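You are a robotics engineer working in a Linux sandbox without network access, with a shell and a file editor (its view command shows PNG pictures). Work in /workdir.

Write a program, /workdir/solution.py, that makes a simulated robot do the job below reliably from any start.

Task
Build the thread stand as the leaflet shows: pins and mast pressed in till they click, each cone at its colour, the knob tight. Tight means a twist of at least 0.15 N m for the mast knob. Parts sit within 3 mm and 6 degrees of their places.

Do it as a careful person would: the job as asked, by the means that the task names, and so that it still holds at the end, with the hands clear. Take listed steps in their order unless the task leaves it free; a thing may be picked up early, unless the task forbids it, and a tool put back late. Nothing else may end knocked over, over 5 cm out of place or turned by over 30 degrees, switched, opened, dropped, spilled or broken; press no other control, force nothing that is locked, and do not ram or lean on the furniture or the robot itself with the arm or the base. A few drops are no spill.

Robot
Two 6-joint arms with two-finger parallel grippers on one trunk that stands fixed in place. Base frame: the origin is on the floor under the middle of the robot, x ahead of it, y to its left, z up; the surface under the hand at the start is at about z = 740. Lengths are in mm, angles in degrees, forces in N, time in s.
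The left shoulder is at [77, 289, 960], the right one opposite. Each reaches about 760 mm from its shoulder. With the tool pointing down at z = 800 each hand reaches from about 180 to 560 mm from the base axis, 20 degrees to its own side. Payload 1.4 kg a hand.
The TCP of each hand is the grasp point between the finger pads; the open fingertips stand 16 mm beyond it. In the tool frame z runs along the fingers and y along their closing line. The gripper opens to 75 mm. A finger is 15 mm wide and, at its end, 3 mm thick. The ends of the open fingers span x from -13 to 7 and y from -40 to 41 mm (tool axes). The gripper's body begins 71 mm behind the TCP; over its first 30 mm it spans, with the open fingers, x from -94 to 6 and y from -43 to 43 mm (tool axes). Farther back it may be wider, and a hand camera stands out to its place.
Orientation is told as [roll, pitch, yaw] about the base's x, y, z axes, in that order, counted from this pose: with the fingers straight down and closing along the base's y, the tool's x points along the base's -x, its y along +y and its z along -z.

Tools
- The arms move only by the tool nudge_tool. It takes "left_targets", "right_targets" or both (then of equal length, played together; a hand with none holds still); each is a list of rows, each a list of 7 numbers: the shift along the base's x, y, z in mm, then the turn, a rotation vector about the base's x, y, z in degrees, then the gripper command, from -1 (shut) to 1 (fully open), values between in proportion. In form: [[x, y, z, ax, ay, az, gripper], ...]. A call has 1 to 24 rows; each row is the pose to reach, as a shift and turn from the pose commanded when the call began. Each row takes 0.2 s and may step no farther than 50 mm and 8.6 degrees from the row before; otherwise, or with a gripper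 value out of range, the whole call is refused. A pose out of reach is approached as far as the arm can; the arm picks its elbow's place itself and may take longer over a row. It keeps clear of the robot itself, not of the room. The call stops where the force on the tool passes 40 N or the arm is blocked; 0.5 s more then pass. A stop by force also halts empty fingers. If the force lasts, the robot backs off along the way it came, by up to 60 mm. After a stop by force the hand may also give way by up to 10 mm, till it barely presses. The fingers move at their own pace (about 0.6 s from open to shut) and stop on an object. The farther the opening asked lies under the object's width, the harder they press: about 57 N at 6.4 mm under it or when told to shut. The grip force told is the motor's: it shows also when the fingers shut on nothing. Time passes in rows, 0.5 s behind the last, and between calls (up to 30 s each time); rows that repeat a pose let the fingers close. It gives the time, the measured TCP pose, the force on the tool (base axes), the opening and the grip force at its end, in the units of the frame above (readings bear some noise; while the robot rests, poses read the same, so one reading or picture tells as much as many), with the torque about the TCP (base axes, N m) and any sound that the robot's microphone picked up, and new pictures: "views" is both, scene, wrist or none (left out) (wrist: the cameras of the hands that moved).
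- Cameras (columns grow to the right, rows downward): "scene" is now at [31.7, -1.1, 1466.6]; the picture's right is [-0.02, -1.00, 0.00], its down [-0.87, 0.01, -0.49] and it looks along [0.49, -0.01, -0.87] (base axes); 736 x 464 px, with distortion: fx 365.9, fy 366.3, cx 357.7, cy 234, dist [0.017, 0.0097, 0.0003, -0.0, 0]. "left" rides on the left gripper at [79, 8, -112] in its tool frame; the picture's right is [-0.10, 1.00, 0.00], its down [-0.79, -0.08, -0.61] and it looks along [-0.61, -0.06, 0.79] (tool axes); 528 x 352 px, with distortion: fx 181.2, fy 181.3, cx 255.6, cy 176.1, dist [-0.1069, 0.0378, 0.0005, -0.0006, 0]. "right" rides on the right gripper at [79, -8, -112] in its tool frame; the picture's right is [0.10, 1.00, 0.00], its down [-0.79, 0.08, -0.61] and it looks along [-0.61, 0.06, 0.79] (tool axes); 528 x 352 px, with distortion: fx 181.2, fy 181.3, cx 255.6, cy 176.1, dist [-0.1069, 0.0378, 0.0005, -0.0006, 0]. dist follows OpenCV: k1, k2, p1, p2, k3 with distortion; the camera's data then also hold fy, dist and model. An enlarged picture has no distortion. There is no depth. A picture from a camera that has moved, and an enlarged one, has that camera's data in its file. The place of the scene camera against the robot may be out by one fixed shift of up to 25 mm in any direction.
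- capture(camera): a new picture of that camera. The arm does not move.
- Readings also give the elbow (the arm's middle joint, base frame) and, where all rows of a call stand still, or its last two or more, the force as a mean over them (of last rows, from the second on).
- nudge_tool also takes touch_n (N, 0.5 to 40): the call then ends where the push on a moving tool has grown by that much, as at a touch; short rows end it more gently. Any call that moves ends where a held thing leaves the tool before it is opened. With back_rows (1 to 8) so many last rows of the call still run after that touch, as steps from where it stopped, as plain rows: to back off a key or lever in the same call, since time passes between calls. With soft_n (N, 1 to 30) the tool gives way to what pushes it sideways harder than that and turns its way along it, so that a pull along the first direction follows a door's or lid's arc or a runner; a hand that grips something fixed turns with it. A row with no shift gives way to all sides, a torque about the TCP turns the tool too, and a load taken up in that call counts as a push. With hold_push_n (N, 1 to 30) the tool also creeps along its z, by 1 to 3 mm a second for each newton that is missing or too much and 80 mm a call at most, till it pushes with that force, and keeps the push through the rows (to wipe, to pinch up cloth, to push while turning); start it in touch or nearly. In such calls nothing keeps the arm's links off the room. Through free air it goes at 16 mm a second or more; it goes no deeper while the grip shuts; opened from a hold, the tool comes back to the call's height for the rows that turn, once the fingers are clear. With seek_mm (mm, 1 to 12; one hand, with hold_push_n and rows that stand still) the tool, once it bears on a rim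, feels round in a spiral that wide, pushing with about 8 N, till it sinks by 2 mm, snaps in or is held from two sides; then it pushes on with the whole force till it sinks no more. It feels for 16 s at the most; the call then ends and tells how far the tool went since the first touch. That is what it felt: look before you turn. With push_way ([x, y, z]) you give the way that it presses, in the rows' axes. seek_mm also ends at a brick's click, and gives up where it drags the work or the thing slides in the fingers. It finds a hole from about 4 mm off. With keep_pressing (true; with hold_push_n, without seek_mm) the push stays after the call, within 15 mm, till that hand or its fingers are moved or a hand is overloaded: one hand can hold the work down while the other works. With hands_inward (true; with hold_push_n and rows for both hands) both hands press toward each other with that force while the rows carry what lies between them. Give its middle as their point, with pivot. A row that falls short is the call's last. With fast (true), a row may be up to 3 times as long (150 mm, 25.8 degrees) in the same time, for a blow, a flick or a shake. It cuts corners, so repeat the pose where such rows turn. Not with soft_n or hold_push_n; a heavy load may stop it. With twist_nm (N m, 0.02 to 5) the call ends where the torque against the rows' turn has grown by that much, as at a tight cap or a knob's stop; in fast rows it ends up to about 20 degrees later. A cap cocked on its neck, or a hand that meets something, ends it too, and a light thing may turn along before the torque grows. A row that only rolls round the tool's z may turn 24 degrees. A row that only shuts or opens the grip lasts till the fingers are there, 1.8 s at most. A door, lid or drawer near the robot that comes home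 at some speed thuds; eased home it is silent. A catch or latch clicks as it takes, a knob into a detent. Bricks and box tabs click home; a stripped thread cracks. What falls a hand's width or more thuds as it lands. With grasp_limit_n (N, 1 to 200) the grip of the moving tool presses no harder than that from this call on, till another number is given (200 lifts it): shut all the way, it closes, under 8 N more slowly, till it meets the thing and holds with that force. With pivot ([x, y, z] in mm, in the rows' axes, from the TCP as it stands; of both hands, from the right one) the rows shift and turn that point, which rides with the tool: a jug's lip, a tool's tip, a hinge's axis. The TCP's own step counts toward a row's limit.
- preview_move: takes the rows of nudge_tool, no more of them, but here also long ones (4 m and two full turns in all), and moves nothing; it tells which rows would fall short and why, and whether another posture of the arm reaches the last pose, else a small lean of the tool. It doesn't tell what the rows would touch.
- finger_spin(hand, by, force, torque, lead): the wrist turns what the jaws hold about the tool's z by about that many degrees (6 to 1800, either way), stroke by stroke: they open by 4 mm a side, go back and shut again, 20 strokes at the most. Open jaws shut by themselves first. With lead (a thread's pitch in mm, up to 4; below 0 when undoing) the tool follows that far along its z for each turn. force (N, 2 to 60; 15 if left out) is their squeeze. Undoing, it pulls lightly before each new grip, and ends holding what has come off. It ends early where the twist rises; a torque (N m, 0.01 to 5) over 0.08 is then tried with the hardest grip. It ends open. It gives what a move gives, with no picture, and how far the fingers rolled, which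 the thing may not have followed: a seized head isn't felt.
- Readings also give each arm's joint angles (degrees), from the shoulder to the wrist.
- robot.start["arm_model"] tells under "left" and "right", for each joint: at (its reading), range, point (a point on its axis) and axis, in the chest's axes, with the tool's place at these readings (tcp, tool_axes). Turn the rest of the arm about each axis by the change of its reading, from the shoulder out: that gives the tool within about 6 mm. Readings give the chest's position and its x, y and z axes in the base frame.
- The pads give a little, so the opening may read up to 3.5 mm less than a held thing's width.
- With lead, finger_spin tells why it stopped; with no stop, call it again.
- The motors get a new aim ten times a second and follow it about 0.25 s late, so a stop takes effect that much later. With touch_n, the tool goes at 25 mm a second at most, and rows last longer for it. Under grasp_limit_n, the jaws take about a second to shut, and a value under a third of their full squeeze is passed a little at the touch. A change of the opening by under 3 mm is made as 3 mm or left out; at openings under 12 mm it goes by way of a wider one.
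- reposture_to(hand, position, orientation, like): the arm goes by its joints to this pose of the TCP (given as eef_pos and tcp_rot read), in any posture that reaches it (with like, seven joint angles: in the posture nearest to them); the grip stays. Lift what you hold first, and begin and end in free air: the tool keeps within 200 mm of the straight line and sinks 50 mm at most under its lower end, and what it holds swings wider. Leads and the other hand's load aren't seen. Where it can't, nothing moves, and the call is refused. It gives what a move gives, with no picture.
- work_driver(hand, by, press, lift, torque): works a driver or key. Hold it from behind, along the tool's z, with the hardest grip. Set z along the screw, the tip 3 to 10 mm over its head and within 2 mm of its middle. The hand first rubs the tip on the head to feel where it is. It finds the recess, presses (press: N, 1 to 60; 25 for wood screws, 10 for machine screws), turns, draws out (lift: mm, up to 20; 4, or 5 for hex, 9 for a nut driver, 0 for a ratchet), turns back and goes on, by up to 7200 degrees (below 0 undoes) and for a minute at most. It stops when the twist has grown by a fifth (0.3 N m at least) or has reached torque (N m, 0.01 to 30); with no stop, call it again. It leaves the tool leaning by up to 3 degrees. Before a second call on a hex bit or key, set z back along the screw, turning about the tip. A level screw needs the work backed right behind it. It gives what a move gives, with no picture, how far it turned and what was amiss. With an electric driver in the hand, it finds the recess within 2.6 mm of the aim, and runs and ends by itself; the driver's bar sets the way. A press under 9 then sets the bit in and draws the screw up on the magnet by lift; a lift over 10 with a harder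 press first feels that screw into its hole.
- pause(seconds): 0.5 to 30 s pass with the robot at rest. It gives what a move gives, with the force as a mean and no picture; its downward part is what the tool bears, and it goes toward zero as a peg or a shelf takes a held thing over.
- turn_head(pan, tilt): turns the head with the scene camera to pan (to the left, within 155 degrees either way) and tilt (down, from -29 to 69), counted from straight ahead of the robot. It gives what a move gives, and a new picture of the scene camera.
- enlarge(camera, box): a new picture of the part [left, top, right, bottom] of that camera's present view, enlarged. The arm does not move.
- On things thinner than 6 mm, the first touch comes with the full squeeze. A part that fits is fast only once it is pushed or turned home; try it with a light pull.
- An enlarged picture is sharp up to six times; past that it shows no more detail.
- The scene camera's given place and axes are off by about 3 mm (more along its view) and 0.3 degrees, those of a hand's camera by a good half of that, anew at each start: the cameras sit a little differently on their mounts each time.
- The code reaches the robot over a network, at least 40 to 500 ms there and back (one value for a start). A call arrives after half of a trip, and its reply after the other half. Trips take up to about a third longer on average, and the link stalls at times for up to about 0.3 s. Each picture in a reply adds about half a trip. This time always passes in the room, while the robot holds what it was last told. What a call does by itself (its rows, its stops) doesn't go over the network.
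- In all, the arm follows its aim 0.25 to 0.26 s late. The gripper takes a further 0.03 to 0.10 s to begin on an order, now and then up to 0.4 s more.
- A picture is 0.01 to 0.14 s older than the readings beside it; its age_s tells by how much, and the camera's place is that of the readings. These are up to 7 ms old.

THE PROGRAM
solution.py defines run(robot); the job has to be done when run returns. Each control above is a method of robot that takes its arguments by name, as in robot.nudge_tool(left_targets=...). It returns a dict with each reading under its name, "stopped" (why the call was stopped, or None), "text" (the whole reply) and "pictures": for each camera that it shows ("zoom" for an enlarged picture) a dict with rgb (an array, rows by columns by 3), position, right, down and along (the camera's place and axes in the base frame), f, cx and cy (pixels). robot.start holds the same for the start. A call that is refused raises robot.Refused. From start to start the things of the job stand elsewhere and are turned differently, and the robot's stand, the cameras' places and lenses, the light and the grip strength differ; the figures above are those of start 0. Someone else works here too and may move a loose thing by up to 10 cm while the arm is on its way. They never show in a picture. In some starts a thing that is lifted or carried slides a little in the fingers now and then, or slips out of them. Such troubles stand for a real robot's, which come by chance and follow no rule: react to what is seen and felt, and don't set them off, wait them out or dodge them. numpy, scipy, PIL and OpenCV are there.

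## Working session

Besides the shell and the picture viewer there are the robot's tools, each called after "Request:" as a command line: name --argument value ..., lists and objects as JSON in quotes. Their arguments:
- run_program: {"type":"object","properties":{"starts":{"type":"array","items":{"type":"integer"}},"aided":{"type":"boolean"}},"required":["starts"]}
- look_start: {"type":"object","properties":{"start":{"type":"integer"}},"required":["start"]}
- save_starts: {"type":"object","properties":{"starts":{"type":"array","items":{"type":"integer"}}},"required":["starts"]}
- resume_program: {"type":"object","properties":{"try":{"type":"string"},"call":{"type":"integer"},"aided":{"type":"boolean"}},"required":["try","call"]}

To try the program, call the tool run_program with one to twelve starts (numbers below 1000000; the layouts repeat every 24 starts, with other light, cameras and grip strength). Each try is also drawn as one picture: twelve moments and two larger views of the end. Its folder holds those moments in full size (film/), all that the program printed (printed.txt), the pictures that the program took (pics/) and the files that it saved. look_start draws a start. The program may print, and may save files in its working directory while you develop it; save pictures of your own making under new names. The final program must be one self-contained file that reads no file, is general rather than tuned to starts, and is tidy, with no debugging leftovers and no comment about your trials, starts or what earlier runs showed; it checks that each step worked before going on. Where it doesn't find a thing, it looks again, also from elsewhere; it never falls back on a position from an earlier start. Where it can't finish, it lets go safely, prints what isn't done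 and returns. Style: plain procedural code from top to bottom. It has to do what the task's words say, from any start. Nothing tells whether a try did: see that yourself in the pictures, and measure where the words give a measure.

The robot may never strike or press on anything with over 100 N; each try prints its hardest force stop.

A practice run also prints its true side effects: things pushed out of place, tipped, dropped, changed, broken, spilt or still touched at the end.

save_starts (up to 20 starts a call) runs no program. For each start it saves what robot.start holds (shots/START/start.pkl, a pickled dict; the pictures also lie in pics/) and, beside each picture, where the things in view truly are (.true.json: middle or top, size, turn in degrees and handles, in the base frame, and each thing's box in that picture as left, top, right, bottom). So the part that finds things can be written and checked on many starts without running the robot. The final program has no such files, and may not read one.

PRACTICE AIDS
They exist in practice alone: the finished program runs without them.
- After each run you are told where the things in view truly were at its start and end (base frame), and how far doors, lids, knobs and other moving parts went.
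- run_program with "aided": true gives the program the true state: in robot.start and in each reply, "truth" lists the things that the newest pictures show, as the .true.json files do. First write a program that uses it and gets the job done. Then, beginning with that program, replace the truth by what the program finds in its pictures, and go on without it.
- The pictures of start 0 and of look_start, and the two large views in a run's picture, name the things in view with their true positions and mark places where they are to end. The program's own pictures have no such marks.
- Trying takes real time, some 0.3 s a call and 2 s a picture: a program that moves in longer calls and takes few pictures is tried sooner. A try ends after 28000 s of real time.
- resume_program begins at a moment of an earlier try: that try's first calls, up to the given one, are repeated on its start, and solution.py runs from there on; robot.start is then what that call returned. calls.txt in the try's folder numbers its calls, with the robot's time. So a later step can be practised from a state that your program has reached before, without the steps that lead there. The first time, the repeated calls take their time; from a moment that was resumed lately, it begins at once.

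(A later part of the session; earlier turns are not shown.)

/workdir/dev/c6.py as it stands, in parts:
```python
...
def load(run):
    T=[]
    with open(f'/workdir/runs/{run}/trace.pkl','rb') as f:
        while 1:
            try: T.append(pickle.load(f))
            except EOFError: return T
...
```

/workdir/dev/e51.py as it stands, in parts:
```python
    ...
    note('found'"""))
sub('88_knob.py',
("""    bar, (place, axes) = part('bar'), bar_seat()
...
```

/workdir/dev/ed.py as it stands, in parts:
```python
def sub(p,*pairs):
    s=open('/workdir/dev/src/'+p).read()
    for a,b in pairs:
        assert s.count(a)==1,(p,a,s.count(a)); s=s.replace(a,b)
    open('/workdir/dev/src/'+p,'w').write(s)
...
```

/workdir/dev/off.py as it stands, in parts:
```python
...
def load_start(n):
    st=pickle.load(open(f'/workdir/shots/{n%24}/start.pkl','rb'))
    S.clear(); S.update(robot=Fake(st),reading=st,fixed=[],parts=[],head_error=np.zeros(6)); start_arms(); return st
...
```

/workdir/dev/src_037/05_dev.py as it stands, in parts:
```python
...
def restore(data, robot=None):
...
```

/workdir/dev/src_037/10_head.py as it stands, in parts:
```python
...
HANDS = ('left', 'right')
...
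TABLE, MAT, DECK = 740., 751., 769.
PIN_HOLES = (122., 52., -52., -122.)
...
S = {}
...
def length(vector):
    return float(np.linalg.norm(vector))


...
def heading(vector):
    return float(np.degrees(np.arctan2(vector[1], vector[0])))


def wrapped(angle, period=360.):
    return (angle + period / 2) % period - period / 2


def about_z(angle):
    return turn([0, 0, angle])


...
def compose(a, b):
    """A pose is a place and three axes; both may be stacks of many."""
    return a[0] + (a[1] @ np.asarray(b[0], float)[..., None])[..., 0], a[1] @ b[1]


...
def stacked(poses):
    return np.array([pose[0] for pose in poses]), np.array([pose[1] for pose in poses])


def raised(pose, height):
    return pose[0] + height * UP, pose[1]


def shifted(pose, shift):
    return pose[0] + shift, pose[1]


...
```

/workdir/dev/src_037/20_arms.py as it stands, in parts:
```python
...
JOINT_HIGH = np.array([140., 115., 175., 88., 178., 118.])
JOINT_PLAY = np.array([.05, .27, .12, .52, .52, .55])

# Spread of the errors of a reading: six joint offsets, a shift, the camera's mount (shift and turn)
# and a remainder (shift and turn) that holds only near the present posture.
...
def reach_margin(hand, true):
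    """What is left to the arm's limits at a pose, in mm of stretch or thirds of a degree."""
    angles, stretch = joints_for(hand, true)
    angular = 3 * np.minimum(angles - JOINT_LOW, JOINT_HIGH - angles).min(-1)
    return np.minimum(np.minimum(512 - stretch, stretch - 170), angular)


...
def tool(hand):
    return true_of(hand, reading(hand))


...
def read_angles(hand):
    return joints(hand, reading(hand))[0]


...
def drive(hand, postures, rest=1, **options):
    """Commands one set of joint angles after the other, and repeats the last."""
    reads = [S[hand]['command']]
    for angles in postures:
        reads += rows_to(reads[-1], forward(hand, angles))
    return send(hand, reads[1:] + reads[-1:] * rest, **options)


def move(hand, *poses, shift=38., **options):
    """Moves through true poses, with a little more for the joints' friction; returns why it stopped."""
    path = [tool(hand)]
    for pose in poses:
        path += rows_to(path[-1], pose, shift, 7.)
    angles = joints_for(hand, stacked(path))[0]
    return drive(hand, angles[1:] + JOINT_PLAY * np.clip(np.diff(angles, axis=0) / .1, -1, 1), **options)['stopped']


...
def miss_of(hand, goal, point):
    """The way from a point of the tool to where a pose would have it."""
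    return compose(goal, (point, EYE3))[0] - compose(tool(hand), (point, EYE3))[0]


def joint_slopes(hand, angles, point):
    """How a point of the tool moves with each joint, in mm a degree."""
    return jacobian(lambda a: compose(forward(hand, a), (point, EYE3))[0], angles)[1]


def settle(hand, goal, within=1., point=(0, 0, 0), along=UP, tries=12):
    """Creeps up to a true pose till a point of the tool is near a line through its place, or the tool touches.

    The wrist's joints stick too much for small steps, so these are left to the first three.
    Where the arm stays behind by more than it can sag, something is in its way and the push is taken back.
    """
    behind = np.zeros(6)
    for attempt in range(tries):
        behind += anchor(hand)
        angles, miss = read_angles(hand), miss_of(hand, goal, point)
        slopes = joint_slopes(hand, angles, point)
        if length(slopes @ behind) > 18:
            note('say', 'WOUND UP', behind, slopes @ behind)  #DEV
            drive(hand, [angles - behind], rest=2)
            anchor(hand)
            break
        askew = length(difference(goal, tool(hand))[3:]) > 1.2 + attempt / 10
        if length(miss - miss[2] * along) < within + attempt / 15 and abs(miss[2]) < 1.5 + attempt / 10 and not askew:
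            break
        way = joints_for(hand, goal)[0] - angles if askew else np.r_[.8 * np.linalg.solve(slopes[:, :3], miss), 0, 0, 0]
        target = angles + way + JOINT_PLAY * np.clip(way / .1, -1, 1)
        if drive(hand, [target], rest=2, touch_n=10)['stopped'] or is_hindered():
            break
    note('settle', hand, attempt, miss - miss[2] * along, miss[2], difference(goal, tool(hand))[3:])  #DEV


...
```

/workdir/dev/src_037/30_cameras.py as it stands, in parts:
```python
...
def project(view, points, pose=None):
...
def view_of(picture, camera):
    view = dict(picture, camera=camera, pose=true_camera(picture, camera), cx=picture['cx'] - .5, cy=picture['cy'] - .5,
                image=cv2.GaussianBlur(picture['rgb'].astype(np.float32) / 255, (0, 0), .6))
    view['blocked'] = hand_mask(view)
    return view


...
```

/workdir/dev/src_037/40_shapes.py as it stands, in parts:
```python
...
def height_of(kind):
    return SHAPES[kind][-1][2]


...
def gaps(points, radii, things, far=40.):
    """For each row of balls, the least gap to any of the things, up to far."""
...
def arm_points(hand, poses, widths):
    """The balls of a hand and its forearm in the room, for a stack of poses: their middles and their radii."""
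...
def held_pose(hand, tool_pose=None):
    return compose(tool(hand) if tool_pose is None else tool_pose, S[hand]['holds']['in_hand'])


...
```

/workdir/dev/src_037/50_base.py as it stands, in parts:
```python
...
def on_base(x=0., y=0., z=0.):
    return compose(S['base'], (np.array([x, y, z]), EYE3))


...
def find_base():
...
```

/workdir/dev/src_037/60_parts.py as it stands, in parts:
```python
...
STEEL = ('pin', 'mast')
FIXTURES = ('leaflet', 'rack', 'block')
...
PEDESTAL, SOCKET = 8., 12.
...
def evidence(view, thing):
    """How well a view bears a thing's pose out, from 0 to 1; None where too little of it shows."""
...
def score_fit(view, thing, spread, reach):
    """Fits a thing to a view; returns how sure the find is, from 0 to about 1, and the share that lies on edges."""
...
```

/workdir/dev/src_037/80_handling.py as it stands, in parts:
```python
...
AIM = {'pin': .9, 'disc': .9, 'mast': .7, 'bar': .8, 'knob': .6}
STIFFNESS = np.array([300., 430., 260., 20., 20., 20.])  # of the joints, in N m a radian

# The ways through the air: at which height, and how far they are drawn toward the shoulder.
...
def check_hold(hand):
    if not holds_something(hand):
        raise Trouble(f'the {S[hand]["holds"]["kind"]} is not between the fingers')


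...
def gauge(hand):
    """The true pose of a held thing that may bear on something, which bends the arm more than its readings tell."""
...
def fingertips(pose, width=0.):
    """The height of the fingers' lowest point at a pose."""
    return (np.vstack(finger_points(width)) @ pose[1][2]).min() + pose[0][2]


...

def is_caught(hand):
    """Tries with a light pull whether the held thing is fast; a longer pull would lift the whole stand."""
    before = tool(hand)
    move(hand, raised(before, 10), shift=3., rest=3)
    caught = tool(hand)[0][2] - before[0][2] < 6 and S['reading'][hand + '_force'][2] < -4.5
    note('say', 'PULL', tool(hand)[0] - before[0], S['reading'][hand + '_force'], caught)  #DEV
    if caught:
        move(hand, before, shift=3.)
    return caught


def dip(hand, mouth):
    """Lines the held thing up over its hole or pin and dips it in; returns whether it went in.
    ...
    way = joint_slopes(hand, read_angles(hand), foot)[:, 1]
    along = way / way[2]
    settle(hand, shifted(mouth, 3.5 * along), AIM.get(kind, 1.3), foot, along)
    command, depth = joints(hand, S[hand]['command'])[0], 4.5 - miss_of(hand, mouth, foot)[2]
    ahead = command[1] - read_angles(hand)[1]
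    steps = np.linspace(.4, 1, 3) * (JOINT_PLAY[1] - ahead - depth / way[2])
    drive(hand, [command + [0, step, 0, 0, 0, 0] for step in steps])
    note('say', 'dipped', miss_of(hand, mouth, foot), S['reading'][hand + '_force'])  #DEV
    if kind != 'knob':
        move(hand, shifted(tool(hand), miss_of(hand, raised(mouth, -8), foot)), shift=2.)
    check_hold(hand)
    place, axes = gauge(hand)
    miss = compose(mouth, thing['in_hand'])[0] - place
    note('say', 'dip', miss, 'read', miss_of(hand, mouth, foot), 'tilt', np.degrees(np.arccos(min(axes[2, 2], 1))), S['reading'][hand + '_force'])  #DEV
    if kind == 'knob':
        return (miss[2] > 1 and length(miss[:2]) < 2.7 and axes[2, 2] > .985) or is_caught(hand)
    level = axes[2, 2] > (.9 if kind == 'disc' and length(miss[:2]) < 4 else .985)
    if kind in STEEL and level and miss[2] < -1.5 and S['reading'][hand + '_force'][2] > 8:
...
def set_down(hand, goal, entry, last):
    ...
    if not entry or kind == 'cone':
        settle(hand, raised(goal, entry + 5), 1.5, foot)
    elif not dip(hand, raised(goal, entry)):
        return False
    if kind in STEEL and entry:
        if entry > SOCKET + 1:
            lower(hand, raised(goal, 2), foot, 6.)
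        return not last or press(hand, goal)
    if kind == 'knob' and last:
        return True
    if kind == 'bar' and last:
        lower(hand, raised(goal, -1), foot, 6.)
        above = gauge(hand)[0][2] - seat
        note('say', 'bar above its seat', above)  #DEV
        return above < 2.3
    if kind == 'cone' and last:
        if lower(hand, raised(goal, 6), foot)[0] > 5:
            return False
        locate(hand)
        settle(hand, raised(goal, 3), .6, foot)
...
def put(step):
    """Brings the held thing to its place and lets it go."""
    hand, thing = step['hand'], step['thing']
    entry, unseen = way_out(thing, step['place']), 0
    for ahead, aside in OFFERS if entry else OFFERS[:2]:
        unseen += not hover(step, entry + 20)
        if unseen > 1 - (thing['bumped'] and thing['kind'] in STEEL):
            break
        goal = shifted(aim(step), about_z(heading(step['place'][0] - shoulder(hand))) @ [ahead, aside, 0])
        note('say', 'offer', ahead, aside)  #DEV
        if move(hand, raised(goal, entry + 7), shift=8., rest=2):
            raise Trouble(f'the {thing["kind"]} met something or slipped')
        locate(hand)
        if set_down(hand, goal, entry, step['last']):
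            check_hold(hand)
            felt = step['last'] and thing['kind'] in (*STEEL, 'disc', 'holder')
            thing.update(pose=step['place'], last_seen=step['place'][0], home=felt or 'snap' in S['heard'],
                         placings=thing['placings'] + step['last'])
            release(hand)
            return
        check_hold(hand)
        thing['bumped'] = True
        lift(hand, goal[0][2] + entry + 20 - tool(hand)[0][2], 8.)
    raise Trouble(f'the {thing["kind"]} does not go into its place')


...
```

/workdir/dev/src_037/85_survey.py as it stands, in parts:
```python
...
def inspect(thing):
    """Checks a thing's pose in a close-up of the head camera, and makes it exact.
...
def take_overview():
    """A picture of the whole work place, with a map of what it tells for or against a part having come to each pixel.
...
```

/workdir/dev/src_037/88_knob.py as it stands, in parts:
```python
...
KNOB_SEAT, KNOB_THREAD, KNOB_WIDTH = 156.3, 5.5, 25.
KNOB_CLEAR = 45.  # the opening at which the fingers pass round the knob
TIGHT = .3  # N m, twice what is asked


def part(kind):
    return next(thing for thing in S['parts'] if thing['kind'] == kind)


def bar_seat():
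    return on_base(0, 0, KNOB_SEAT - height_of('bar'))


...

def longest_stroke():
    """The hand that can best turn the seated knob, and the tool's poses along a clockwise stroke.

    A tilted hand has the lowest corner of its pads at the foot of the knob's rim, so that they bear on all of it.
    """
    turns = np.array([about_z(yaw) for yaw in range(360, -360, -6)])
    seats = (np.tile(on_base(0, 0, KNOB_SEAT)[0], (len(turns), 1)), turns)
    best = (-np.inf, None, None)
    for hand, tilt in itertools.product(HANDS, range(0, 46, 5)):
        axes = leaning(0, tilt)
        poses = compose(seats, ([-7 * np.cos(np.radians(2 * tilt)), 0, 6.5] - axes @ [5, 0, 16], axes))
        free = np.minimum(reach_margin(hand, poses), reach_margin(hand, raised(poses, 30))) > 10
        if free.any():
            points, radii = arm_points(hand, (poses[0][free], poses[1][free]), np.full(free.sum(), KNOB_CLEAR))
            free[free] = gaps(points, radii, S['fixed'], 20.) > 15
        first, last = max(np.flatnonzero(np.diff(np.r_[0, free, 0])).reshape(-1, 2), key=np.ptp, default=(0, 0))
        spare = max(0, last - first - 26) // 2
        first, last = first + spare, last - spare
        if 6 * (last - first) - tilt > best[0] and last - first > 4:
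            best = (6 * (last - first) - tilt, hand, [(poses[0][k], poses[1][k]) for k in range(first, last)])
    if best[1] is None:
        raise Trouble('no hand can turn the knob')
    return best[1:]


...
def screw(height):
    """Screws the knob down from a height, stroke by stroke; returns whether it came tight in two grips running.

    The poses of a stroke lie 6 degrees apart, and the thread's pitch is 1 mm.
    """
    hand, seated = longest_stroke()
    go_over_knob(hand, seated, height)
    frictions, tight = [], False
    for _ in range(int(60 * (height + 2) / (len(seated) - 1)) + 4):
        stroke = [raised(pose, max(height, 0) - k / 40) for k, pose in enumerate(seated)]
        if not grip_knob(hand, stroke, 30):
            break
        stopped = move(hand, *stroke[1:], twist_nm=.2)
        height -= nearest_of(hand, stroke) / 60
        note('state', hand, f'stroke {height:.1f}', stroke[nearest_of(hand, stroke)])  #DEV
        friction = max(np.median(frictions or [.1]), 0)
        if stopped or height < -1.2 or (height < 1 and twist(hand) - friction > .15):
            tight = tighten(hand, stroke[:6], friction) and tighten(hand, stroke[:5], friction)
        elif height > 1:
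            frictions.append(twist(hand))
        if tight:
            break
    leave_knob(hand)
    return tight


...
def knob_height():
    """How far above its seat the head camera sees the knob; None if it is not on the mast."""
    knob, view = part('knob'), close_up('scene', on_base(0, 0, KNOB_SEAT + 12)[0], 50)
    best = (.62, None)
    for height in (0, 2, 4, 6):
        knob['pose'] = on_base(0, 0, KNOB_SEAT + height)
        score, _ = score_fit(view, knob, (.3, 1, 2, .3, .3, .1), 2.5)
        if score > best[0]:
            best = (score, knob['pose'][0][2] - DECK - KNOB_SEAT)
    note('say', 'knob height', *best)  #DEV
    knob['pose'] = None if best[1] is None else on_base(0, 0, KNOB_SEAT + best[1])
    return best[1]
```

```bash
cd /workdir/dev && cat > kn.py <<'E'
from off import *
import json
def note(*a): pass
def pic(f):
    c=json.load(open(f[:-4]+'.json'))
    c.update({k:np.array(c[k],float) for k in ('position','right','down','along')})
    c['rgb']=cv2.imread(f)[:,:,::-1].copy(); return c
class Rep:
    def __init__(s,run):
        s.heads=sorted(glob.glob(f'/workdir/runs/{run}/pics/*_scene.png'))[1:]
        s.zooms=[f for f in sorted(glob.glob(f'/workdir/runs/{run}/pics/*_zoom.png'),key=lambda f:int(f.split('/')[-1].split('_')[0])) if json.load(open(f[:-4]+'.json'))['position'][2]>1400]
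        s.k=0
    def turn_head(s,**kw): return dict(pictures=dict(scene=pic(s.heads[0])))
    def enlarge(s,**kw):
        s.k+=1; return dict(pictures=dict(zoom=pic(s.zooms[s.k-1])))
def park(hand): pass
def hand_mask(view): return np.zeros(view['rgb'].shape[:2],bool)
def setup(run):
    load_start(int(run.split('start')[1])); r=S['robot']=Rep(run); r.start=S['reading']
    S.update(grey={},vacant=1.); find_base()
    S['fixed']+=[dict(kind=k,pose=None,number=90+i) for i,k in enumerate(FIXTURES)]
    take_overview(); return r
def stand():
    S['parts']=[dict(kind='knob',pose=None,number=1,home=False,placings=1,handled=True,done=False,last_seen=None),dict(kind='bar',pose=bar_seat(),number=2,done=True),dict(kind='mast',pose=on_base(0,0,-SOCKET),number=3,done=True)]
    S['parts']+=[dict(kind='cone',colour=c,pose=on_base(0,y,height_of('disc')),number=5+i,done=True) for i,(c,y) in enumerate(zip(S['labels'],PIN_HOLES))]
if __name__=='__main__':
  for run in sys.argv[1:]:
    r=setup(run); stand(); knob=part('knob'); out=[]
    for k,f in enumerate(r.zooms):
        c=json.load(open(f[:-4]+'.json'))
        if c['f']<700: r.k=k; last=k; continue
        if k<len(r.zooms)-16: continue
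        v=view_of(pic(f),'scene'); px=project(v,on_base(0,0,KNOB_SEAT+14)[0][None])[0]
        if length(px-[368,232])>45: continue
        r.k=last; take_overview()
        res=[]
        for h in (0,2,4,6):
            knob['pose']=on_base(0,0,KNOB_SEAT+h); sc,sh=score_fit(v,knob,(.3,1,2,.3,.3,.1),2.5); res.append((round(sc,2),round(sh,2),round(evidence(v,knob) or 0,2),round(knob['pose'][0][2]-DECK-KNOB_SEAT,1)))
        out.append((f.split('/')[-1][:4],[float(x) for x in max(res)]))
    print(run,out)
E
ls -d ../runs/037_* ../runs/034_* | xargs -n1 basename | xargs -P 8 -n 1 python3 kn.py 2>&1 | tail -30 | cut -c1-220; nproc
```

```text
  File "/workdir/dev/src/20_arms.py", line 141, in drive
    return send(hand, reads[1:] + reads[-1:] * rest, **options)
  File "/workdir/dev/src/20_arms.py", line 120, in send
    S['reading'] = reply = S['robot'].nudge_tool(**{hand + '_targets': rows}, views=views, **options)
                           ^^^^^^^^^^^^^^^^^^^^^
AttributeError: 'Rep' object has no attribute 'nudge_tool'
travel left 885 0 5.0 9
Traceback (most recent call last):
  File "/workdir/dev/kn.py", line 28, in <module>
    r=setup(run); stand(); knob=part('knob'); out=[]
  File "/workdir/dev/kn.py", line 22, in setup
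    take_overview(); return r
    ~~~~~~~~~~~~~^^
  File "/workdir/dev/src/85_survey.py", line 69, in take_overview
    park(hand)
    ~~~~^^^^^^
  File "/workdir/dev/src/80_handling.py", line 79, in park
    travel(hand, pose)
    ~~~~~~^^^^^^^^^^^^
  File "/workdir/dev/src/80_handling.py", line 65, in travel
    stopped = move(hand, *clear_way(hand, goal, margin), rest=2)
  File "/workdir/dev/src/20_arms.py", line 150, in move
    return drive(hand, angles[1:] + JOINT_PLAY * np.clip(np.diff(angles, axis=0) / .1, -1, 1), **options)['stopped']
           ~~~~~^^^^^^^^^^^^^^^^^^^^^^^^^^^^^^^^^^^^^^^^^^^^^^^^^^^^^^^^^^^^^^^^^^^^^^^^^^^^^^^^^^^^^^^^^
  File "/workdir/dev/src/20_arms.py", line 141, in drive
    return send(hand, reads[1:] + reads[-1:] * rest, **options)
  File "/workdir/dev/src/20_arms.py", line 120, in send
    S['reading'] = reply = S['robot'].nudge_tool(**{hand + '_targets': rows}, views=views, **options)
                           ^^^^^^^^^^^^^^^^^^^^^
AttributeError: 'Rep' object has no attribute 'nudge_tool'
2
```

```bash
cd /workdir/dev && sed -i 's/^class Rep:/import off\noff.note=note; off.park=lambda h:None; off.hand_mask=lambda v:np.zeros(v["rgb"].shape[:2],bool)\nclass Rep:/' kn.py && export OMP_NUM_THREADS=1 && ls -d ../runs/037_* ../runs/034_* | xargs -n1 basename | xargs -P 2 -n 10 python3 kn.py 2>&1 | tail -22 | cut -c1-200
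```

```text
034_start147 [('809_', [-0.5099999904632568, 0.16, 0.0, -1.1]), ('828_', [-0.3499999940395355, 0.17, 0.0, 1.0])]
034_start150 [('691_', [-0.5199999809265137, 0.31, 0.0, 5.6]), ('709_', [-0.5199999809265137, 0.28, 0.0, 3.3]), ('729_', [-0.5, 0.24, 0.0, 1.4]), ('745_', [-0.4699999988079071, 0.27, 0.0, -2.6])]
034_start154 [('739_', [-0.44999998807907104, 0.27, 0.0, 0.3]), ('757_', [-0.6600000262260437, 0.3, 0.02, 1.9]), ('796_', [1.090000033378601, 0.67, 1.0, 6.4]), ('797_', [1.100000023841858, 0.69, 0.99,
034_start157 [('678_', [-0.5, 0.15, 0.0, 1.7]), ('696_', [-0.36000001430511475, 0.12, 0.0, -1.3]), ('712_', [-0.38999998569488525, 0.16, 0.0, 4.0]), ('727_', [-0.36000001430511475, 0.14, 0.0, -0.1]), 
034_start158 [('678_', [-0.49000000953674316, 0.23, 0.0, 0.6]), ('700_', [-0.33000001311302185, 0.25, 0.0, 0.7]), ('728_', [0.8199999928474426, 0.67, 0.73, 6.4]), ('729_', [0.8100000023841858, 0.69, 0
034_start159 [('773_', [-0.47999998927116394, 0.3, 0.0, 5.3]), ('794_', [-0.33000001311302185, 0.26, 0.0, 2.9]), ('812_', [-0.33000001311302185, 0.21, 0.02, 2.9]), ('826_', [1.100000023841858, 0.67, 1
034_start162 [('709_', [-0.36000001430511475, 0.2, 0.0, 2.2]), ('725_', [-0.3499999940395355, 0.23, 0.0, 2.7]), ('739_', [-0.36000001430511475, 0.18, 0.01, 2.5]), ('752_', [-0.3499999940395355, 0.2, 0
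034_start165 [('720_', [-0.3700000047683716, 0.2, 0.0, 2.0]), ('773_', [1.059999942779541, 0.57, 1.0, 6.3]), ('774_', [1.0800000429153442, 0.63, 1.0, 6.3]), ('998_', [1.059999942779541, 0.58, 0.99, -0
034_start166 [('695_', [-0.3499999940395355, 0.17, 0.0, -1.8]), ('714_', [-0.3400000035762787, 0.23, 0.04, 5.2]), ('727_', [-0.36000001430511475, 0.24, 0.03, 6.7]), ('739_', [-0.3400000035762787, 0.26
034_start169 [('807_', [-0.3799999952316284, 0.18, 0.0, 2.6]), ('821_', [-0.36000001430511475, 0.2, 0.01, 2.4]), ('833_', [1.090000033378601, 0.64, 1.0, 6.3]), ('834_', [1.090000033378601, 0.66, 1.0, 
037_start170 [('644_', [-0.5400000214576721, 0.2, 0.0, 6.2]), ('662_', [-0.3199999928474426, 0.24, 0.0, -2.1]), ('679_', [-0.3700000047683716, 0.2, 0.0, 2.5]), ('695_', [0.9599999785423279, 0.62, 0.89
037_start171 [('655_', [-0.5, 0.17, 0.0, -1.1]), ('672_', [-0.36000001430511475, 0.19, 0.0, 2.3]), ('688_', [-0.30000001192092896, 0.23, 0.04, 2.0]), ('703_', [-0.3700000047683716, 0.16, 0.03, 5.3]), 
037_start172 [('719_', [-0.5400000214576721, 0.16, 0.0, -1.4]), ('740_', [-0.3400000035762787, 0.17, 0.0, -1.0]), ('797_', [0.9399999976158142, 0.68, 0.84, 6.2]), ('798_', [0.9100000262260437, 0.68, 0
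037_start173 [('705_', [-0.5299999713897705, 0.2, 0.0, 3.9]), ('718_', [-0.5199999809265137, 0.21, 0.0, 0.2]), ('735_', [-0.38999998569488525, 0.13, 0.0, 2.2]), ('750_', [-0.3799999952316284, 0.18, 0.
037_start174 [('696_', [-0.5400000214576721, 0.15, 0.0, 5.6]), ('713_', [-0.3199999928474426, 0.29, 0.0, 2.8]), ('731_', [-0.3100000023841858, 0.18, 0.02, 0.4]), ('745_', [1.090000033378601, 0.66, 0.9
037_start175 [('683_', [-0.5299999713897705, 0.16, 0.0, 4.2]), ('705_', [-0.36000001430511475, 0.27, 0.0, 2.9]), ('719_', [-0.3100000023841858, 0.18, 0.06, -0.4]), ('738_', [1.0700000524520874, 0.61, 
037_start176 [('690_', [-0.5600000023841858, 0.17, 0.0, 4.8]), ('711_', [-0.5099999904632568, 0.23, 0.0, 1.6]), ('729_', [-0.3700000047683716, 0.17, 0.0, 2.2]), ('744_', [-0.3499999940395355, 0.21, 0.
037_start177 [('738_', [-0.5400000214576721, 0.18, 0.0, 5.3]), ('757_', [-0.5299999713897705, 0.22, 0.0, 4.7]), ('780_', [-0.36000001430511475, 0.28, 0.0, 5.4]), ('809_', [1.0499999523162842, 0.55, 1.
037_start178 [('635_', [-0.5299999713897705, 0.2, 0.0, 4.6]), ('655_', [-0.3400000035762787, 0.26, 0.01, 4.6]), ('701_', [-0.36000001430511475, 0.19, 0.0, 1.4]), ('715_', [0.5899999737739563, 0.64, 0.
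037_start179 [('708_', [-0.5699999928474426, 0.17, 0.0, 5.2]), ('726_', [-0.36000001430511475, 0.19, 0.0, 2.1]), ('741_', [-0.3499999940395355, 0.17, 0.04, 4.6]), ('752_', [1.0199999809265137, 0.53, 0
```

```bash
cd /workdir/dev && python3 - <<'E'
from ed import *
help(sub) if 0 else None
import inspect; print(inspect.getsource(sub))
E
grep -n "def standing_things" -A8 src/*.py | cut -c1-150; ls ../runs/033_start124/*.pkl | tail -12 | xargs -n1 basename | tr '\n' ' '; sed -n 41,53p src/05_dev.py; sed -n 273,332p src/80_handling.py | grep -n "DEV\|give" | cut -c1-140; cat mock.py | head -50 | cut -c1-170
```

```text
def sub(p,*pairs):
    s=open('/workdir/dev/src/'+p).read()
    for a,b in pairs:
        assert s.count(a)==1,(p,a,s.count(a)); s=s.replace(a,b)
    open('/workdir/dev/src/'+p,'w').write(s)

src/40_shapes.py:191:def standing_things(without=()):
src/40_shapes.py-192-    without = (*without, *(S[hand]['holds'] for hand in HANDS))
src/40_shapes.py-193-    return [thing for thing in S['fixed'] + S['parts'] if thing['pose'] is not None and not is_among(thing, without)]
src/40_shapes.py-194-
src/40_shapes.py-195-
src/40_shapes.py-196-def held_pose(hand, tool_pose=None):
src/40_shapes.py-197-    return compose(tool(hand) if tool_pose is None else tool_pose, S[hand]['holds']['in_hand'])
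src/40_shapes.py-198-
src/40_shapes.py-199-
0777_held.pkl 0783_held.pkl 0789_held.pkl 0795_inspect.pkl 0795_survey.pkl 0796_bar.pkl 1035_bar.pkl 1036_inspect.pkl 1037_inspect.pkl 1038_inspect.pkl 1039_inspect.pkl trace.pkl def restore(data, robot=None):
    d = pickle.load(open(data, 'rb')) if isinstance(data, str) else pickle.loads(data); S.clear(); S.update(d['S']); S['head'] = unpack(S['head']); S['overview'] = unpack(S.get('overview'))
    if 'backdrop' in S: S['backdrop'] = cv2.imdecode(S['backdrop'], 1).astype(np.float32) / 255; S['vacant'] = cv2.imdecode(S['vacant'], 0).astype(np.float32)
    for t in S['fixed']:
        if t['kind'] == 'plate': t.update(kind='chest', pose=((shoulder('left') + shoulder('right')) / 2 - [32, 0, 180], EYE3))
    for k, t in enumerate([t for t in S['fixed'] + S['parts'] if t['kind'] in RESTS]): t.setdefault('number', k)
    for t in S['fixed'] + S['parts']:
        t['view'] = unpack(t.get('view'))
        for k, x in dict(first=None, last_seen=None, missed_at=None, handled=False, home=False, done=False, failures=[], hunts=0, placings=0, bumped=False).items(): t.setdefault(k, x)
    for h in HANDS: S[h]['lens'] = unpack(S[h]['lens']); S[h]['holds'] = None if S[h]['holds'] is None else S['parts'][S[h]['holds']]
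    S['second'] = unpack(d.get('second'))
    if robot is not None: S['robot'] = Spy(robot)
    return unpack(d['view']), (S['parts'][d['thing']] if d.get('thing') is not None else None)
4:    The soft joints give way to the push, so each is commanded further by as much as it will give.
7:    give = np.degrees(np.degrees(-joint_slopes(hand, angles, S[hand]['holds']['in_hand'][0])[2]) / 1000 / STIFFNESS)
9:        stopped = 'snap' in S['heard'] or drive(hand, [angles + force * give], rest=2)['stopped']
10:        note('press', hand, force, seat, give)  #DEV
13:    drive(hand, [angles + 3 * give], rest=2)
14:    note('press', hand, 'eased', seat, give)  #DEV
23:    note('say', 'PULL', tool(hand)[0] - before[0], S['reading'][hand + '_force'], caught)  #DEV
43:    note('say', 'dipped', miss_of(hand, mouth, foot), S['reading'][hand + '_force'])  #DEV
49:    note('say', 'dip', miss, 'read', miss_of(hand, mouth, foot), 'tilt', np.degrees(np.arccos(min(axes[2, 2], 1))), S['reading'][hand + '
57:        note('say', 'foot is lower', miss[2])  #DEV
"""perfect-kinematics mock: exercises planning and motion code without pictures"""
import p1, off
from p1 import *
G=off.__dict__; YAW=[]; TW=[]
class Mock:
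    Refused=Exception
    def __init__(s): s.cmd={h:reading(h) for h in HANDS}; s.r=dict(S['reading']); s.rows=0; s.calls=0; s.low=99
    def nudge_tool(s,views=None,**kw):
        h='left' if 'left_targets' in kw else 'right'; rows=np.array(kw[h+'_targets']); assert 1<=len(rows)<=24
        prev=s.cmd[h]
        for row in rows:
            p=displaced(s.cmd[h],row[:6]); d=difference(p,prev); assert length(d[:3])<=50 and length(d[3:])<=8.6,d; prev=p
            m=reach_margin(h,p)
            if m<-5 and m<s.low: s.low=m; print('    out of reach',h,p[0],m,joints_for(h,p))
        s.cmd[h]=p; R=p[1]@DOWN; s.rows+=len(rows); s.calls+=1
        s.r[h+'_eef_pos']=p[0]; s.r[h+'_tcp_rot']=np.degrees([np.arctan2(R[2,1],R[2,2]),-np.arcsin(R[2,0]),np.arctan2(R[1,0],R[0,0])])
        w=37.5*(rows[-1][6]+1); s.r[h+'_gripper_width']=w if w>0 else S['w']-1
        s.r.update(stopped=None,text='heard: snap' if S[h]['holds'] and S[h]['holds']['kind'] in STEEL and held_pose(h,p)[0][2]<759 else ''); return dict(s.r)
def nt(what,*a):
    if what=='travel' and (a[3]<0 or V): print('    travel',*a)
    if what=='say' and a[0] in('TROUBLE','replan'): print('   ',*a)
    if what=='plan': S['w']=a[0]['width']; print('  ',tint_of(a[0]['thing']),desc(a[0]),end='\n' if V else '')
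def sv(kind):
    for h in HANDS: park(h)
def hunt_(t): raise Trouble('hunt '+t['kind'])
G.update(uncovered=lambda *a:np.ones((9,9),np.float32),find_mount=lambda *a:None,note=nt,locate=lambda h,l=False:dict(located=True),measure_held=lambda h,l=False:True,sig
V='v' in sys.argv
if __name__=='__main__':
  for n in [int(a) for a in sys.argv[1:] if a!='v']:
    world(n); S.update(grey={},heard='',vacant=1.,overview=None); S['robot']=m=Mock(); print('==',n); t0=time.time()
    for k,t in enumerate(S['parts']): t.update(score=1,view=None,number=k)
    for h in HANDS: park(h); calibrate(h)
    try:
        assemble('pin',[(None,on_base(0,y,-12)) for y in PIN_HOLES])
        assemble('disc',[(None,on_base(0,y,0)) for y in PIN_HOLES[::-1]])
        assemble('holder',[(None,on_base(0,y,4.8)) for y in PIN_HOLES])
        assemble('cone',[(c,on_base(0,y,4.8)) for c,y in zip(S['labels'],PIN_HOLES)][::-1])
        assemble('mast',[(None,on_base(0,0,-12))]); assemble('bar',[(None,on_base(0,0,148.3))]); YAW[:]=[0,0,0,-5,-5,0,5]; TW.clear(); S['w']=25; fasten_knob()
    except Trouble as e: print('TROUBLE',e)
    print('\n  rows',m.rows,'calls',m.calls,'cpu',round(time.time()-t0))
```

```bash
cd /workdir/dev && python3 - <<'E'
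from ed import *
sub('20_arms.py',
("JOINT_PLAY = np.array([.05, .27, .12, .52, .52, .55])\n",
 "JOINT_PLAY = np.array([.05, .27, .12, .52, .52, .55])\nSTIFFNESS = np.array([300., 430., 260., 20., 20., 20.])  # of the joints, in N m a radian\n"),
('''def move(hand, *poses, shift=38., **options):
    """Moves through true poses, with a little more for the joints' friction; returns why it stopped."""
''','''def move(hand, *poses, shift=38., push=0., **options):
    """Moves through true poses, with a little more for the joints' friction; returns why it stopped.

    On the way the tool may bear down with a push in N, which is taken off at the end.
    """
'''),
('''    return drive(hand, angles[1:] + JOINT_PLAY * np.clip(np.diff(angles, axis=0) / .1, -1, 1), **options)['stopped']
''','''    postures = angles[1:] + JOINT_PLAY * np.clip(np.diff(angles, axis=0) / .1, -1, 1)
    if push:
        postures = [*(posture + push * give_of(hand, posture) for posture in postures), postures[-1]]
    return drive(hand, postures, **options)['stopped']
'''),
('''def settle(hand''','''def give_of(hand, angles, point=(0, 0, 0)):
    """By how many degrees each joint gives way to a newton with which a point of the tool presses down."""
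    return np.degrees(np.degrees(-joint_slopes(hand, angles, point)[2]) / 1000 / STIFFNESS)


def settle(hand'''))
sub('80_handling.py',
("STIFFNESS = np.array([300., 430., 260., 20., 20., 20.])  # of the joints, in N m a radian\n",""),
("    give = np.degrees(np.degrees(-joint_slopes(hand, angles, S[hand]['holds']['in_hand'][0])[2]) / 1000 / STIFFNESS)\n",
 "    give = give_of(hand, angles, S[hand]['holds']['in_hand'][0])\n"),
('''def is_caught(hand):
    """Tries with a light pull whether the held thing is fast; a longer pull would lift the whole stand."""
    before = tool(hand)
    move(hand, raised(before, 10), shift=3., rest=3)
    caught = tool(hand)[0][2] - before[0][2] < 6 and S['reading'][hand + '_force'][2] < -4.5
    note('say', 'PULL', tool(hand)[0] - before[0], S['reading'][hand + '_force'], caught)  #DEV
    if caught:
        move(hand, before, shift=3.)
    return caught


''',''))
import re
s=open('src/80_handling.py').read()
i=s.index("    if kind != 'knob':\n        move(hand, shifted(tool(hand)"); print(s[i:i+900])
E
```

```text
    if kind != 'knob':
        move(hand, shifted(tool(hand), miss_of(hand, raised(mouth, -8), foot)), shift=2.)
    check_hold(hand)
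    place, axes = gauge(hand)
    miss = compose(mouth, thing['in_hand'])[0] - place
    note('say', 'dip', miss, 'read', miss_of(hand, mouth, foot), 'tilt', np.degrees(np.arccos(min(axes[2, 2], 1))), S['reading'][hand + '_force'])  #DEV
    if kind == 'knob':
        return (miss[2] > 1 and length(miss[:2]) < 2.7 and axes[2, 2] > .985) or is_caught(hand)
    level = axes[2, 2] > (.9 if kind == 'disc' and length(miss[:2]) < 4 else .985)
    if kind in STEEL and level and miss[2] < -1.5 and S['reading'][hand + '_force'][2] > 8:
        # Its foot already stands beside the hole, so it lies farther along the camera's line of sight.
        ray = foot - S[hand]['mount'][0]
        thing['in_hand'] = shifted(thing['in_hand'], ray * miss[2] / (tool(hand)[1] @ ra
```

```bash
cd /workdir/dev && python3 - <<'E'
from ed import *
sub('80_handling.py',
("""    if kind != 'knob':
        move(hand, shifted(tool(hand), miss_of(hand, raised(mouth, -8), foot)), shift=2.)
    check_hold(hand)
""","""    if kind == 'knob':
        return is_on_stud(hand, mouth)
    move(hand, shifted(tool(hand), miss_of(hand, raised(mouth, -8), foot)), shift=2.)
    check_hold(hand)
"""),
("""    if kind == 'knob':
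        return (miss[2] > 1 and length(miss[:2]) < 2.7 and axes[2, 2] > .985) or is_caught(hand)
""",""),
("""    if kind == 'knob' and last:
        return True
""","""    if kind == 'knob' and last:
        start_thread(hand)
        return is_on_stud(hand, raised(goal, entry), 1.)
"""),
("thing['kind'] in (*STEEL, 'disc', 'holder')","thing['kind'] not in ('cone', 'bar')"))
sub('88_knob.py',
("TIGHT = .3  # N m, twice what is asked\n","TIGHT = .3  # N m, twice what is asked\nKNOB_PUSH = 5.  # N; keeps the knob from riding up and off the stud till its thread has caught\n"),
('''def longest_stroke():''','''def is_caught(hand):
    """Tries with a light pull whether the held thing is fast; a longer pull would lift the whole stand."""
    before = tool(hand)
    move(hand, raised(before, 10), shift=3., rest=3)
    caught = tool(hand)[0][2] - before[0][2] < 6 and S['reading'][hand + '_force'][2] < -4.5
    note('say', 'PULL', tool(hand)[0] - before[0], S['reading'][hand + '_force'], caught)  #DEV
    if caught:
        move(hand, before, shift=3.)
    return caught


def is_on_stud(hand, mouth, slack=0.):
    """Whether the held knob has sunk onto the mast's stud, whose tip it would just touch at the tool's pose mouth."""
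    check_hold(hand)
    place, axes = gauge(hand)
    miss = compose(mouth, S[hand]['holds']['in_hand'])[0] - place
    note('say', 'dip', miss, 'tilt', np.degrees(np.arccos(min(axes[2, 2], 1))), S['reading'][hand + '_force'])  #DEV
    return (miss[2] > 1 - slack and length(miss[:2]) < 2.7 + slack and axes[2, 2] > .985) or is_caught(hand)


def can_turn(hand, poses):
    """At which of some poses round the knob a hand is well in reach and clear of what stands about."""
    free = np.minimum(reach_margin(hand, poses), reach_margin(hand, raised(poses, 30))) > 10
    if free.any():
        points, radii = arm_points(hand, (poses[0][free], poses[1][free]), np.full(free.sum(), KNOB_CLEAR))
        free[free] = gaps(points, radii, S['fixed'], 20.) > 15
    return free


def start_thread(hand):
    """Turns the knob into its thread in the grip that set it on; where the arm lacks the room, it turns back first."""
    pose, pivot = tool(hand), held_pose(hand)[0]
    ways = []
    for sense in (1, -1):
        poses = [compose((pivot, about_z(sense * yaw)), shifted(pose, -pivot)) for yaw in range(6, 73, 6)]
        ways.append(poses[:np.argmin(np.r_[can_turn(hand, stacked(poses)), False])])
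    back, onward = ways[0][:max(10 - len(ways[1]), 0)], ways[1]
    if fingertips(pose) > DECK + KNOB_SEAT + 1:
        move(hand, *back, *back[-2::-1], pose, *onward, push=KNOB_PUSH)
    note('say', 'started', len(back), len(onward), fingertips(pose) - DECK - KNOB_SEAT)  #DEV


def longest_stroke():'''),
('''        free = np.minimum(reach_margin(hand, poses), reach_margin(hand, raised(poses, 30))) > 10
        if free.any():
            points, radii = arm_points(hand, (poses[0][free], poses[1][free]), np.full(free.sum(), KNOB_CLEAR))
            free[free] = gaps(points, radii, S['fixed'], 20.) > 15
        first, last''','''        free = can_turn(hand, poses)
        first, last'''),
("        stopped = move(hand, *stroke[1:], twist_nm=.2)\n","        stopped = move(hand, *stroke[1:], push=KNOB_PUSH * (height > KNOB_THREAD - .5), twist_nm=.2)\n"),
("    best = (.62, None)\n","    best = (.4, None)\n"),
("    knob['pose'] = None if best[1] is None else on_base(0, 0, KNOB_SEAT + best[1])\n",
 "    knob.update(home=best[1] is not None, pose=None if best[1] is None else on_base(0, 0, KNOB_SEAT + best[1]))\n"))
E
cat > kn2.py <<'E'
from off import *
import off
off.note=lambda *a:None
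for run in sorted(glob.glob('/workdir/runs/03[035]_*'))+sorted(glob.glob('/workdir/runs/026_*')):
    fs=sorted(glob.glob(run+'/*_held.pkl'))
    if not fs: continue
    v,t=restore(fs[-1])
    if t['kind']!='knob': continue
    hand=[h for h in HANDS if S[h]['holds'] is t][0]
    got=[]
    off.move=lambda h,*p,**k: got.append(p)
    start_thread(hand)
    ys=[round(wrapped(heading(p[1][:,1])-heading(tool(hand)[1][:,1]))) for p in got[0]] if got else None
    a=read_angles(hand); g=give_of(hand,a)
    print(run[-12:],hand,'tips',round(fingertips(tool(hand))-DECK-KNOB_SEAT,1),'turn',ys and (max(ys),min(ys),len(ys)),'5N:',(joint_slopes(hand,a,(0,0,0))@g*5).round(1))
E
python3 kn2.py
```

```text
030_start102 right tips 8.3 turn (0, -72, 13) 5N: [-2.  -1.5 -3.8]
030_start105 right tips 9.7 turn (0, -72, 13) 5N: [-2.5 -1.8 -4. ]
030_start107 right tips 9.7 turn (0, -72, 13) 5N: [-3.4 -2.9 -5.1]
030_start108 right tips 9.7 turn (0, -72, 13) 5N: [-3.3 -2.2 -4.7]
030_start112 right tips 8.5 turn (6, -24, 6) 5N: [-4.9 -2.4 -6.1]
030_start114 right tips 8.4 turn (0, -72, 13) 5N: [-4.4 -3.3 -6. ]
030_start119 right tips 9.8 turn (0, 0, 1) 5N: [-4.7 -2.1 -5.9]
/030_start96 left tips 7.3 turn (48, -12, 18) 5N: [-4.4  4.5 -7.5]
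/030_start99 right tips 8.8 turn (0, -72, 13) 5N: [-3.3 -1.7 -4.3]
033_start124 right tips 9.0 turn (0, -72, 13) 5N: [ -6.6  -4.4 -11.6]
033_start125 right tips 8.1 turn (0, -66, 12) 5N: [ -5.8  -4.8 -10. ]
033_start127 right tips 14.0 turn (0, 0, 1) 5N: [ -6.9  -3.5 -10. ]
033_start128 right tips 7.5 turn (0, -72, 13) 5N: [-4.3 -3.2 -6.5]
033_start130 left tips 7.4 turn (54, -6, 19) 5N: [-2.3  1.6 -4. ]
033_start133 right tips 12.2 turn (0, -72, 13) 5N: [-3.  -4.2 -6.1]
033_start134 right tips 9.2 turn (6, -36, 8) 5N: [ -5.3  -5.8 -10.6]
033_start137 right tips 8.4 turn (0, -60, 11) 5N: [-3.1 -2.4 -4.9]
033_start139 left tips 4.9 turn (60, 0, 20) 5N: [ -4.8   5.1 -12.5]
033_start140 right tips 7.2 turn (0, -72, 13) 5N: [-3.3 -3.8 -6.8]
033_start146 left tips 9.2 turn (48, -12, 18) 5N: [-6.   4.6 -9.9]
035_start147 right tips 10.4 turn (0, -72, 13) 5N: [-2.9 -1.7 -4.1]
035_start150 right tips 8.6 turn (0, -72, 13) 5N: [-2.1 -1.5 -3.8]
035_start169 right tips 11.4 turn (0, -72, 13) 5N: [-2.8 -2.2 -4.5]
/026_start36 right tips 10.1 turn (0, -72, 13) 5N: [-3.  -2.1 -4.5]
/026_start49 right tips 9.1 turn (0, -72, 13) 5N: [-3.  -2.2 -4.5]
/026_start50 right tips 9.1 turn (0, -66, 12) 5N: [ -6.1  -4.8 -10.4]
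/026_start53 right tips 8.9 turn (0, -66, 12) 5N: [ -5.8  -4.7 -10. ]
/026_start54 right tips 10.5 turn (0, -72, 13) 5N: [-1.2 -1.  -3.5]
/026_start59 right tips 8.6 turn (0, -72, 13) 5N: [-3.5 -2.1 -4.7]
/026_start66 right tips 7.2 turn (0, -72, 13) 5N: [-4.  -3.1 -5.6]
/026_start70 left tips 6.5 turn (42, -18, 17) 5N: [-4.9  4.7 -8.1]
```

```bash
cd /workdir/dev && grep -n "G.update" mock.py | cut -c170-900; timeout 500 python3 mock.py 4 10 2>&1 | tail -8 | cut -c1-260; cat build.sh; python3 kn.py 037_start178 037_start172 037_start176 037_start171 | sed 's/\([0-9]\.[0-9][0-9]\)[0-9]*/\1/g' | cut -c1-420
```

```text
,sight=lambda *a:None,bar_turn=lambda:YAW.pop() if YAW else 0,knob_height=lambda:0,twist=lambda h:(TW.append(1),.5*(len(TW)>40))[1],balance=lambda v:S['grey'].update(left=1,right=1),close_up=lambda *a:None,fit_thing=lambda t,*a:(t['pose'],1),evidence=lambda *a:1,survey=sv,hunt=hunt_,JOINT_PLAY=np.zeros(6))
== 4
   pin R8(t45m135>t45m56)   pin R7(t38m103>t38m67)   pin R7(t30m71>t30m84)   pin R7(t30m67>t30m108)   disc R9(t30m41>t30m116)   disc L9(t40m67>t40m38)   disc L9(t30m97>t30m45)   disc L8(t25m41>t25m65)   holder L9(t30m124>t30m87)   holder R9(t30m38>t30m43)   ho
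    travel right 1120 80 -1.121286874543781 28
   mast R8(t30m62>t30m39)   bar R14(t50m116>t50m24)   knob R10(t38m69>t38m38)
  rows 4508 calls 591 cpu 95
== 10
   pin L8(t45m40>t45m110)   pin R8(t45m162>t45m39)   pin R7(t30m112>t30m49)   pin R7(t30m101>t30m90)   disc L8(t25m94>t25m60)   disc L8(t20m92>t20m79)   disc L8(t15m66>t15m97)   disc L8(t10m55>t10m93)   holder L8(t15m99>t15m113)   holder L9(t30m31>t30m162)   h
  rows 4195 calls 572 cpu 60
#!/bin/bash
# build.sh main.py : dev build;  build.sh final : clean build
cd /workdir/dev
if [ "$1" = final ]; then cat src/[1-9]*.py | grep -v '#DEV' > ../solution.py
else cat src/10_head.py src/05_dev.py $(ls src/[2-9]*.py) "$@" > ../solution.py; fi
python3 -m py_compile ../solution.py; rm -rf ../__pycache__
037_start178 [('635_', [-0.52, 0.2, 0.0, 4.6]), ('655_', [-0.34, 0.26, 0.01, 4.6]), ('701_', [-0.36, 0.19, 0.0, 1.4]), ('715_', [0.58, 0.64, 0.5, 5.6])]
037_start172 [('719_', [-0.54, 0.16, 0.0, -1.4]), ('740_', [-0.34, 0.17, 0.0, -1.0]), ('797_', [0.93, 0.68, 0.84, 6.2]), ('798_', [0.91, 0.68, 0.81, 6.2]), ('830_', [-0.10, 0.18, 0.0, 4.8])]
037_start176 [('690_', [-0.56, 0.17, 0.0, 4.8]), ('711_', [-0.50, 0.23, 0.0, 1.6]), ('729_', [-0.37, 0.17, 0.0, 2.2]), ('744_', [-0.34, 0.21, 0.0, 1.0]), ('758_', [0.93, 0.63, 0.85, 6.3]), ('759_', [0.98, 0.64, 0.9, 6.4]), ('798_', [-0.09, 0.21, 0.0, 4.5])]
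037_start171 [('655_', [-0.5, 0.17, 0.0, -1.1]), ('672_', [-0.36, 0.19, 0.0, 2.3]), ('688_', [-0.30, 0.23, 0.04, 2.0]), ('703_', [-0.37, 0.16, 0.03, 5.3]), ('721_', [1.07, 0.66, 0.98, 6.2]), ('722_', [1.10, 0.71, 0.99, 6.2]), ('922_', [1.12, 0.73, 0.99, 0.3]), ('923_', [1.10, 0.7, 0.99, 0.3])]
```

```bash
cd /workdir/dev && sed -i 's/    best = (.4, None)/    best = (.35, None)/' src/88_knob.py && ./build.sh final && awk 'length>120' ../solution.py | wc -l && grep -c "DEV\|note(" ../solution.py; python3 -m pyflakes ../solution.py 2>&1 | head; python3 - <<'E'
import re
s=open('/workdir/solution.py').read()
for n in re.findall(r'^def (\w+)',s,re.M)+re.findall(r'^([A-Z_]+) =',s,re.M):
    if len(re.findall(r'\b'+n+r'\b',s))<2: print('unused',n)
E
diff final_037.py ../solution.py | grep '^>' | cut -c1-122 | head -80; cp ../solution.py final_038.py; cp -r src src_038
```

```text
0
0
python3.13: No module named pyflakes
> STIFFNESS = np.array([300., 430., 260., 20., 20., 20.])  # of the joints, in N m a radian
> def move(hand, *poses, shift=38., push=0., **options):
>     """Moves through true poses, with a little more for the joints' friction; returns why it stopped.
> 
>     On the way the tool may bear down with a push in N, which is taken off at the end.
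>     """
>     postures = angles[1:] + JOINT_PLAY * np.clip(np.diff(angles, axis=0) / .1, -1, 1)
>     if push:
>         postures = [*(posture + push * give_of(hand, posture) for posture in postures), postures[-1]]
>     return drive(hand, postures, **options)['stopped']
> def give_of(hand, angles, point=(0, 0, 0)):
>     """By how many degrees each joint gives way to a newton with which a point of the tool presses down."""
>     return np.degrees(np.degrees(-joint_slopes(hand, angles, point)[2]) / 1000 / STIFFNESS)
> 
> 
>     give = give_of(hand, angles, S[hand]['holds']['in_hand'][0])
>     if kind == 'knob':
>         return is_on_stud(hand, mouth)
>     move(hand, shifted(tool(hand), miss_of(hand, raised(mouth, -8), foot)), shift=2.)
>         start_thread(hand)
>         return is_on_stud(hand, raised(goal, entry), 1.)
>             felt = step['last'] and thing['kind'] not in ('cone', 'bar')
> KNOB_PUSH = 5.  # N; keeps the knob from riding up and off the stud till its thread has caught
> def is_caught(hand):
>     """Tries with a light pull whether the held thing is fast; a longer pull would lift the whole stand."""
>     before = tool(hand)
>     move(hand, raised(before, 10), shift=3., rest=3)
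>     caught = tool(hand)[0][2] - before[0][2] < 6 and S['reading'][hand + '_force'][2] < -4.5
>     if caught:
>         move(hand, before, shift=3.)
>     return caught
> 
> 
> def is_on_stud(hand, mouth, slack=0.):
>     """Whether the held knob has sunk onto the mast's stud, whose tip it would just touch at the tool's pose mouth."""
>     check_hold(hand)
>     place, axes = gauge(hand)
>     miss = compose(mouth, S[hand]['holds']['in_hand'])[0] - place
>     return (miss[2] > 1 - slack and length(miss[:2]) < 2.7 + slack and axes[2, 2] > .985) or is_caught(hand)
> 
> 
> def can_turn(hand, poses):
>     """At which of some poses round the knob a hand is well in reach and clear of what stands about."""
>     free = np.minimum(reach_margin(hand, poses), reach_margin(hand, raised(poses, 30))) > 10
>     if free.any():
>         points, radii = arm_points(hand, (poses[0][free], poses[1][free]), np.full(free.sum(), KNOB_CLEAR))
>         free[free] = gaps(points, radii, S['fixed'], 20.) > 15
>     return free
> 
> 
> def start_thread(hand):
>     """Turns the knob into its thread in the grip that set it on; where the arm lacks the room, it turns back first."""
>     pose, pivot = tool(hand), held_pose(hand)[0]
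>     ways = []
>     for sense in (1, -1):
>         poses = [compose((pivot, about_z(sense * yaw)), shifted(pose, -pivot)) for yaw in range(6, 73, 6)]
>         ways.append(poses[:np.argmin(np.r_[can_turn(hand, stacked(poses)), False])])
>     back, onward = ways[0][:max(10 - len(ways[1]), 0)], ways[1]
>     if fingertips(pose) > DECK + KNOB_SEAT + 1:
>         move(hand, *back, *back[-2::-1], pose, *onward, push=KNOB_PUSH)
> 
> 
>         free = can_turn(hand, poses)
>         stopped = move(hand, *stroke[1:], push=KNOB_PUSH * (height > KNOB_THREAD - .5), twist_nm=.2)
>     best = (.35, None)
>     knob.update(home=best[1] is not None, pose=None if best[1] is None else on_base(0, 0, KNOB_SEAT + best[1]))
```

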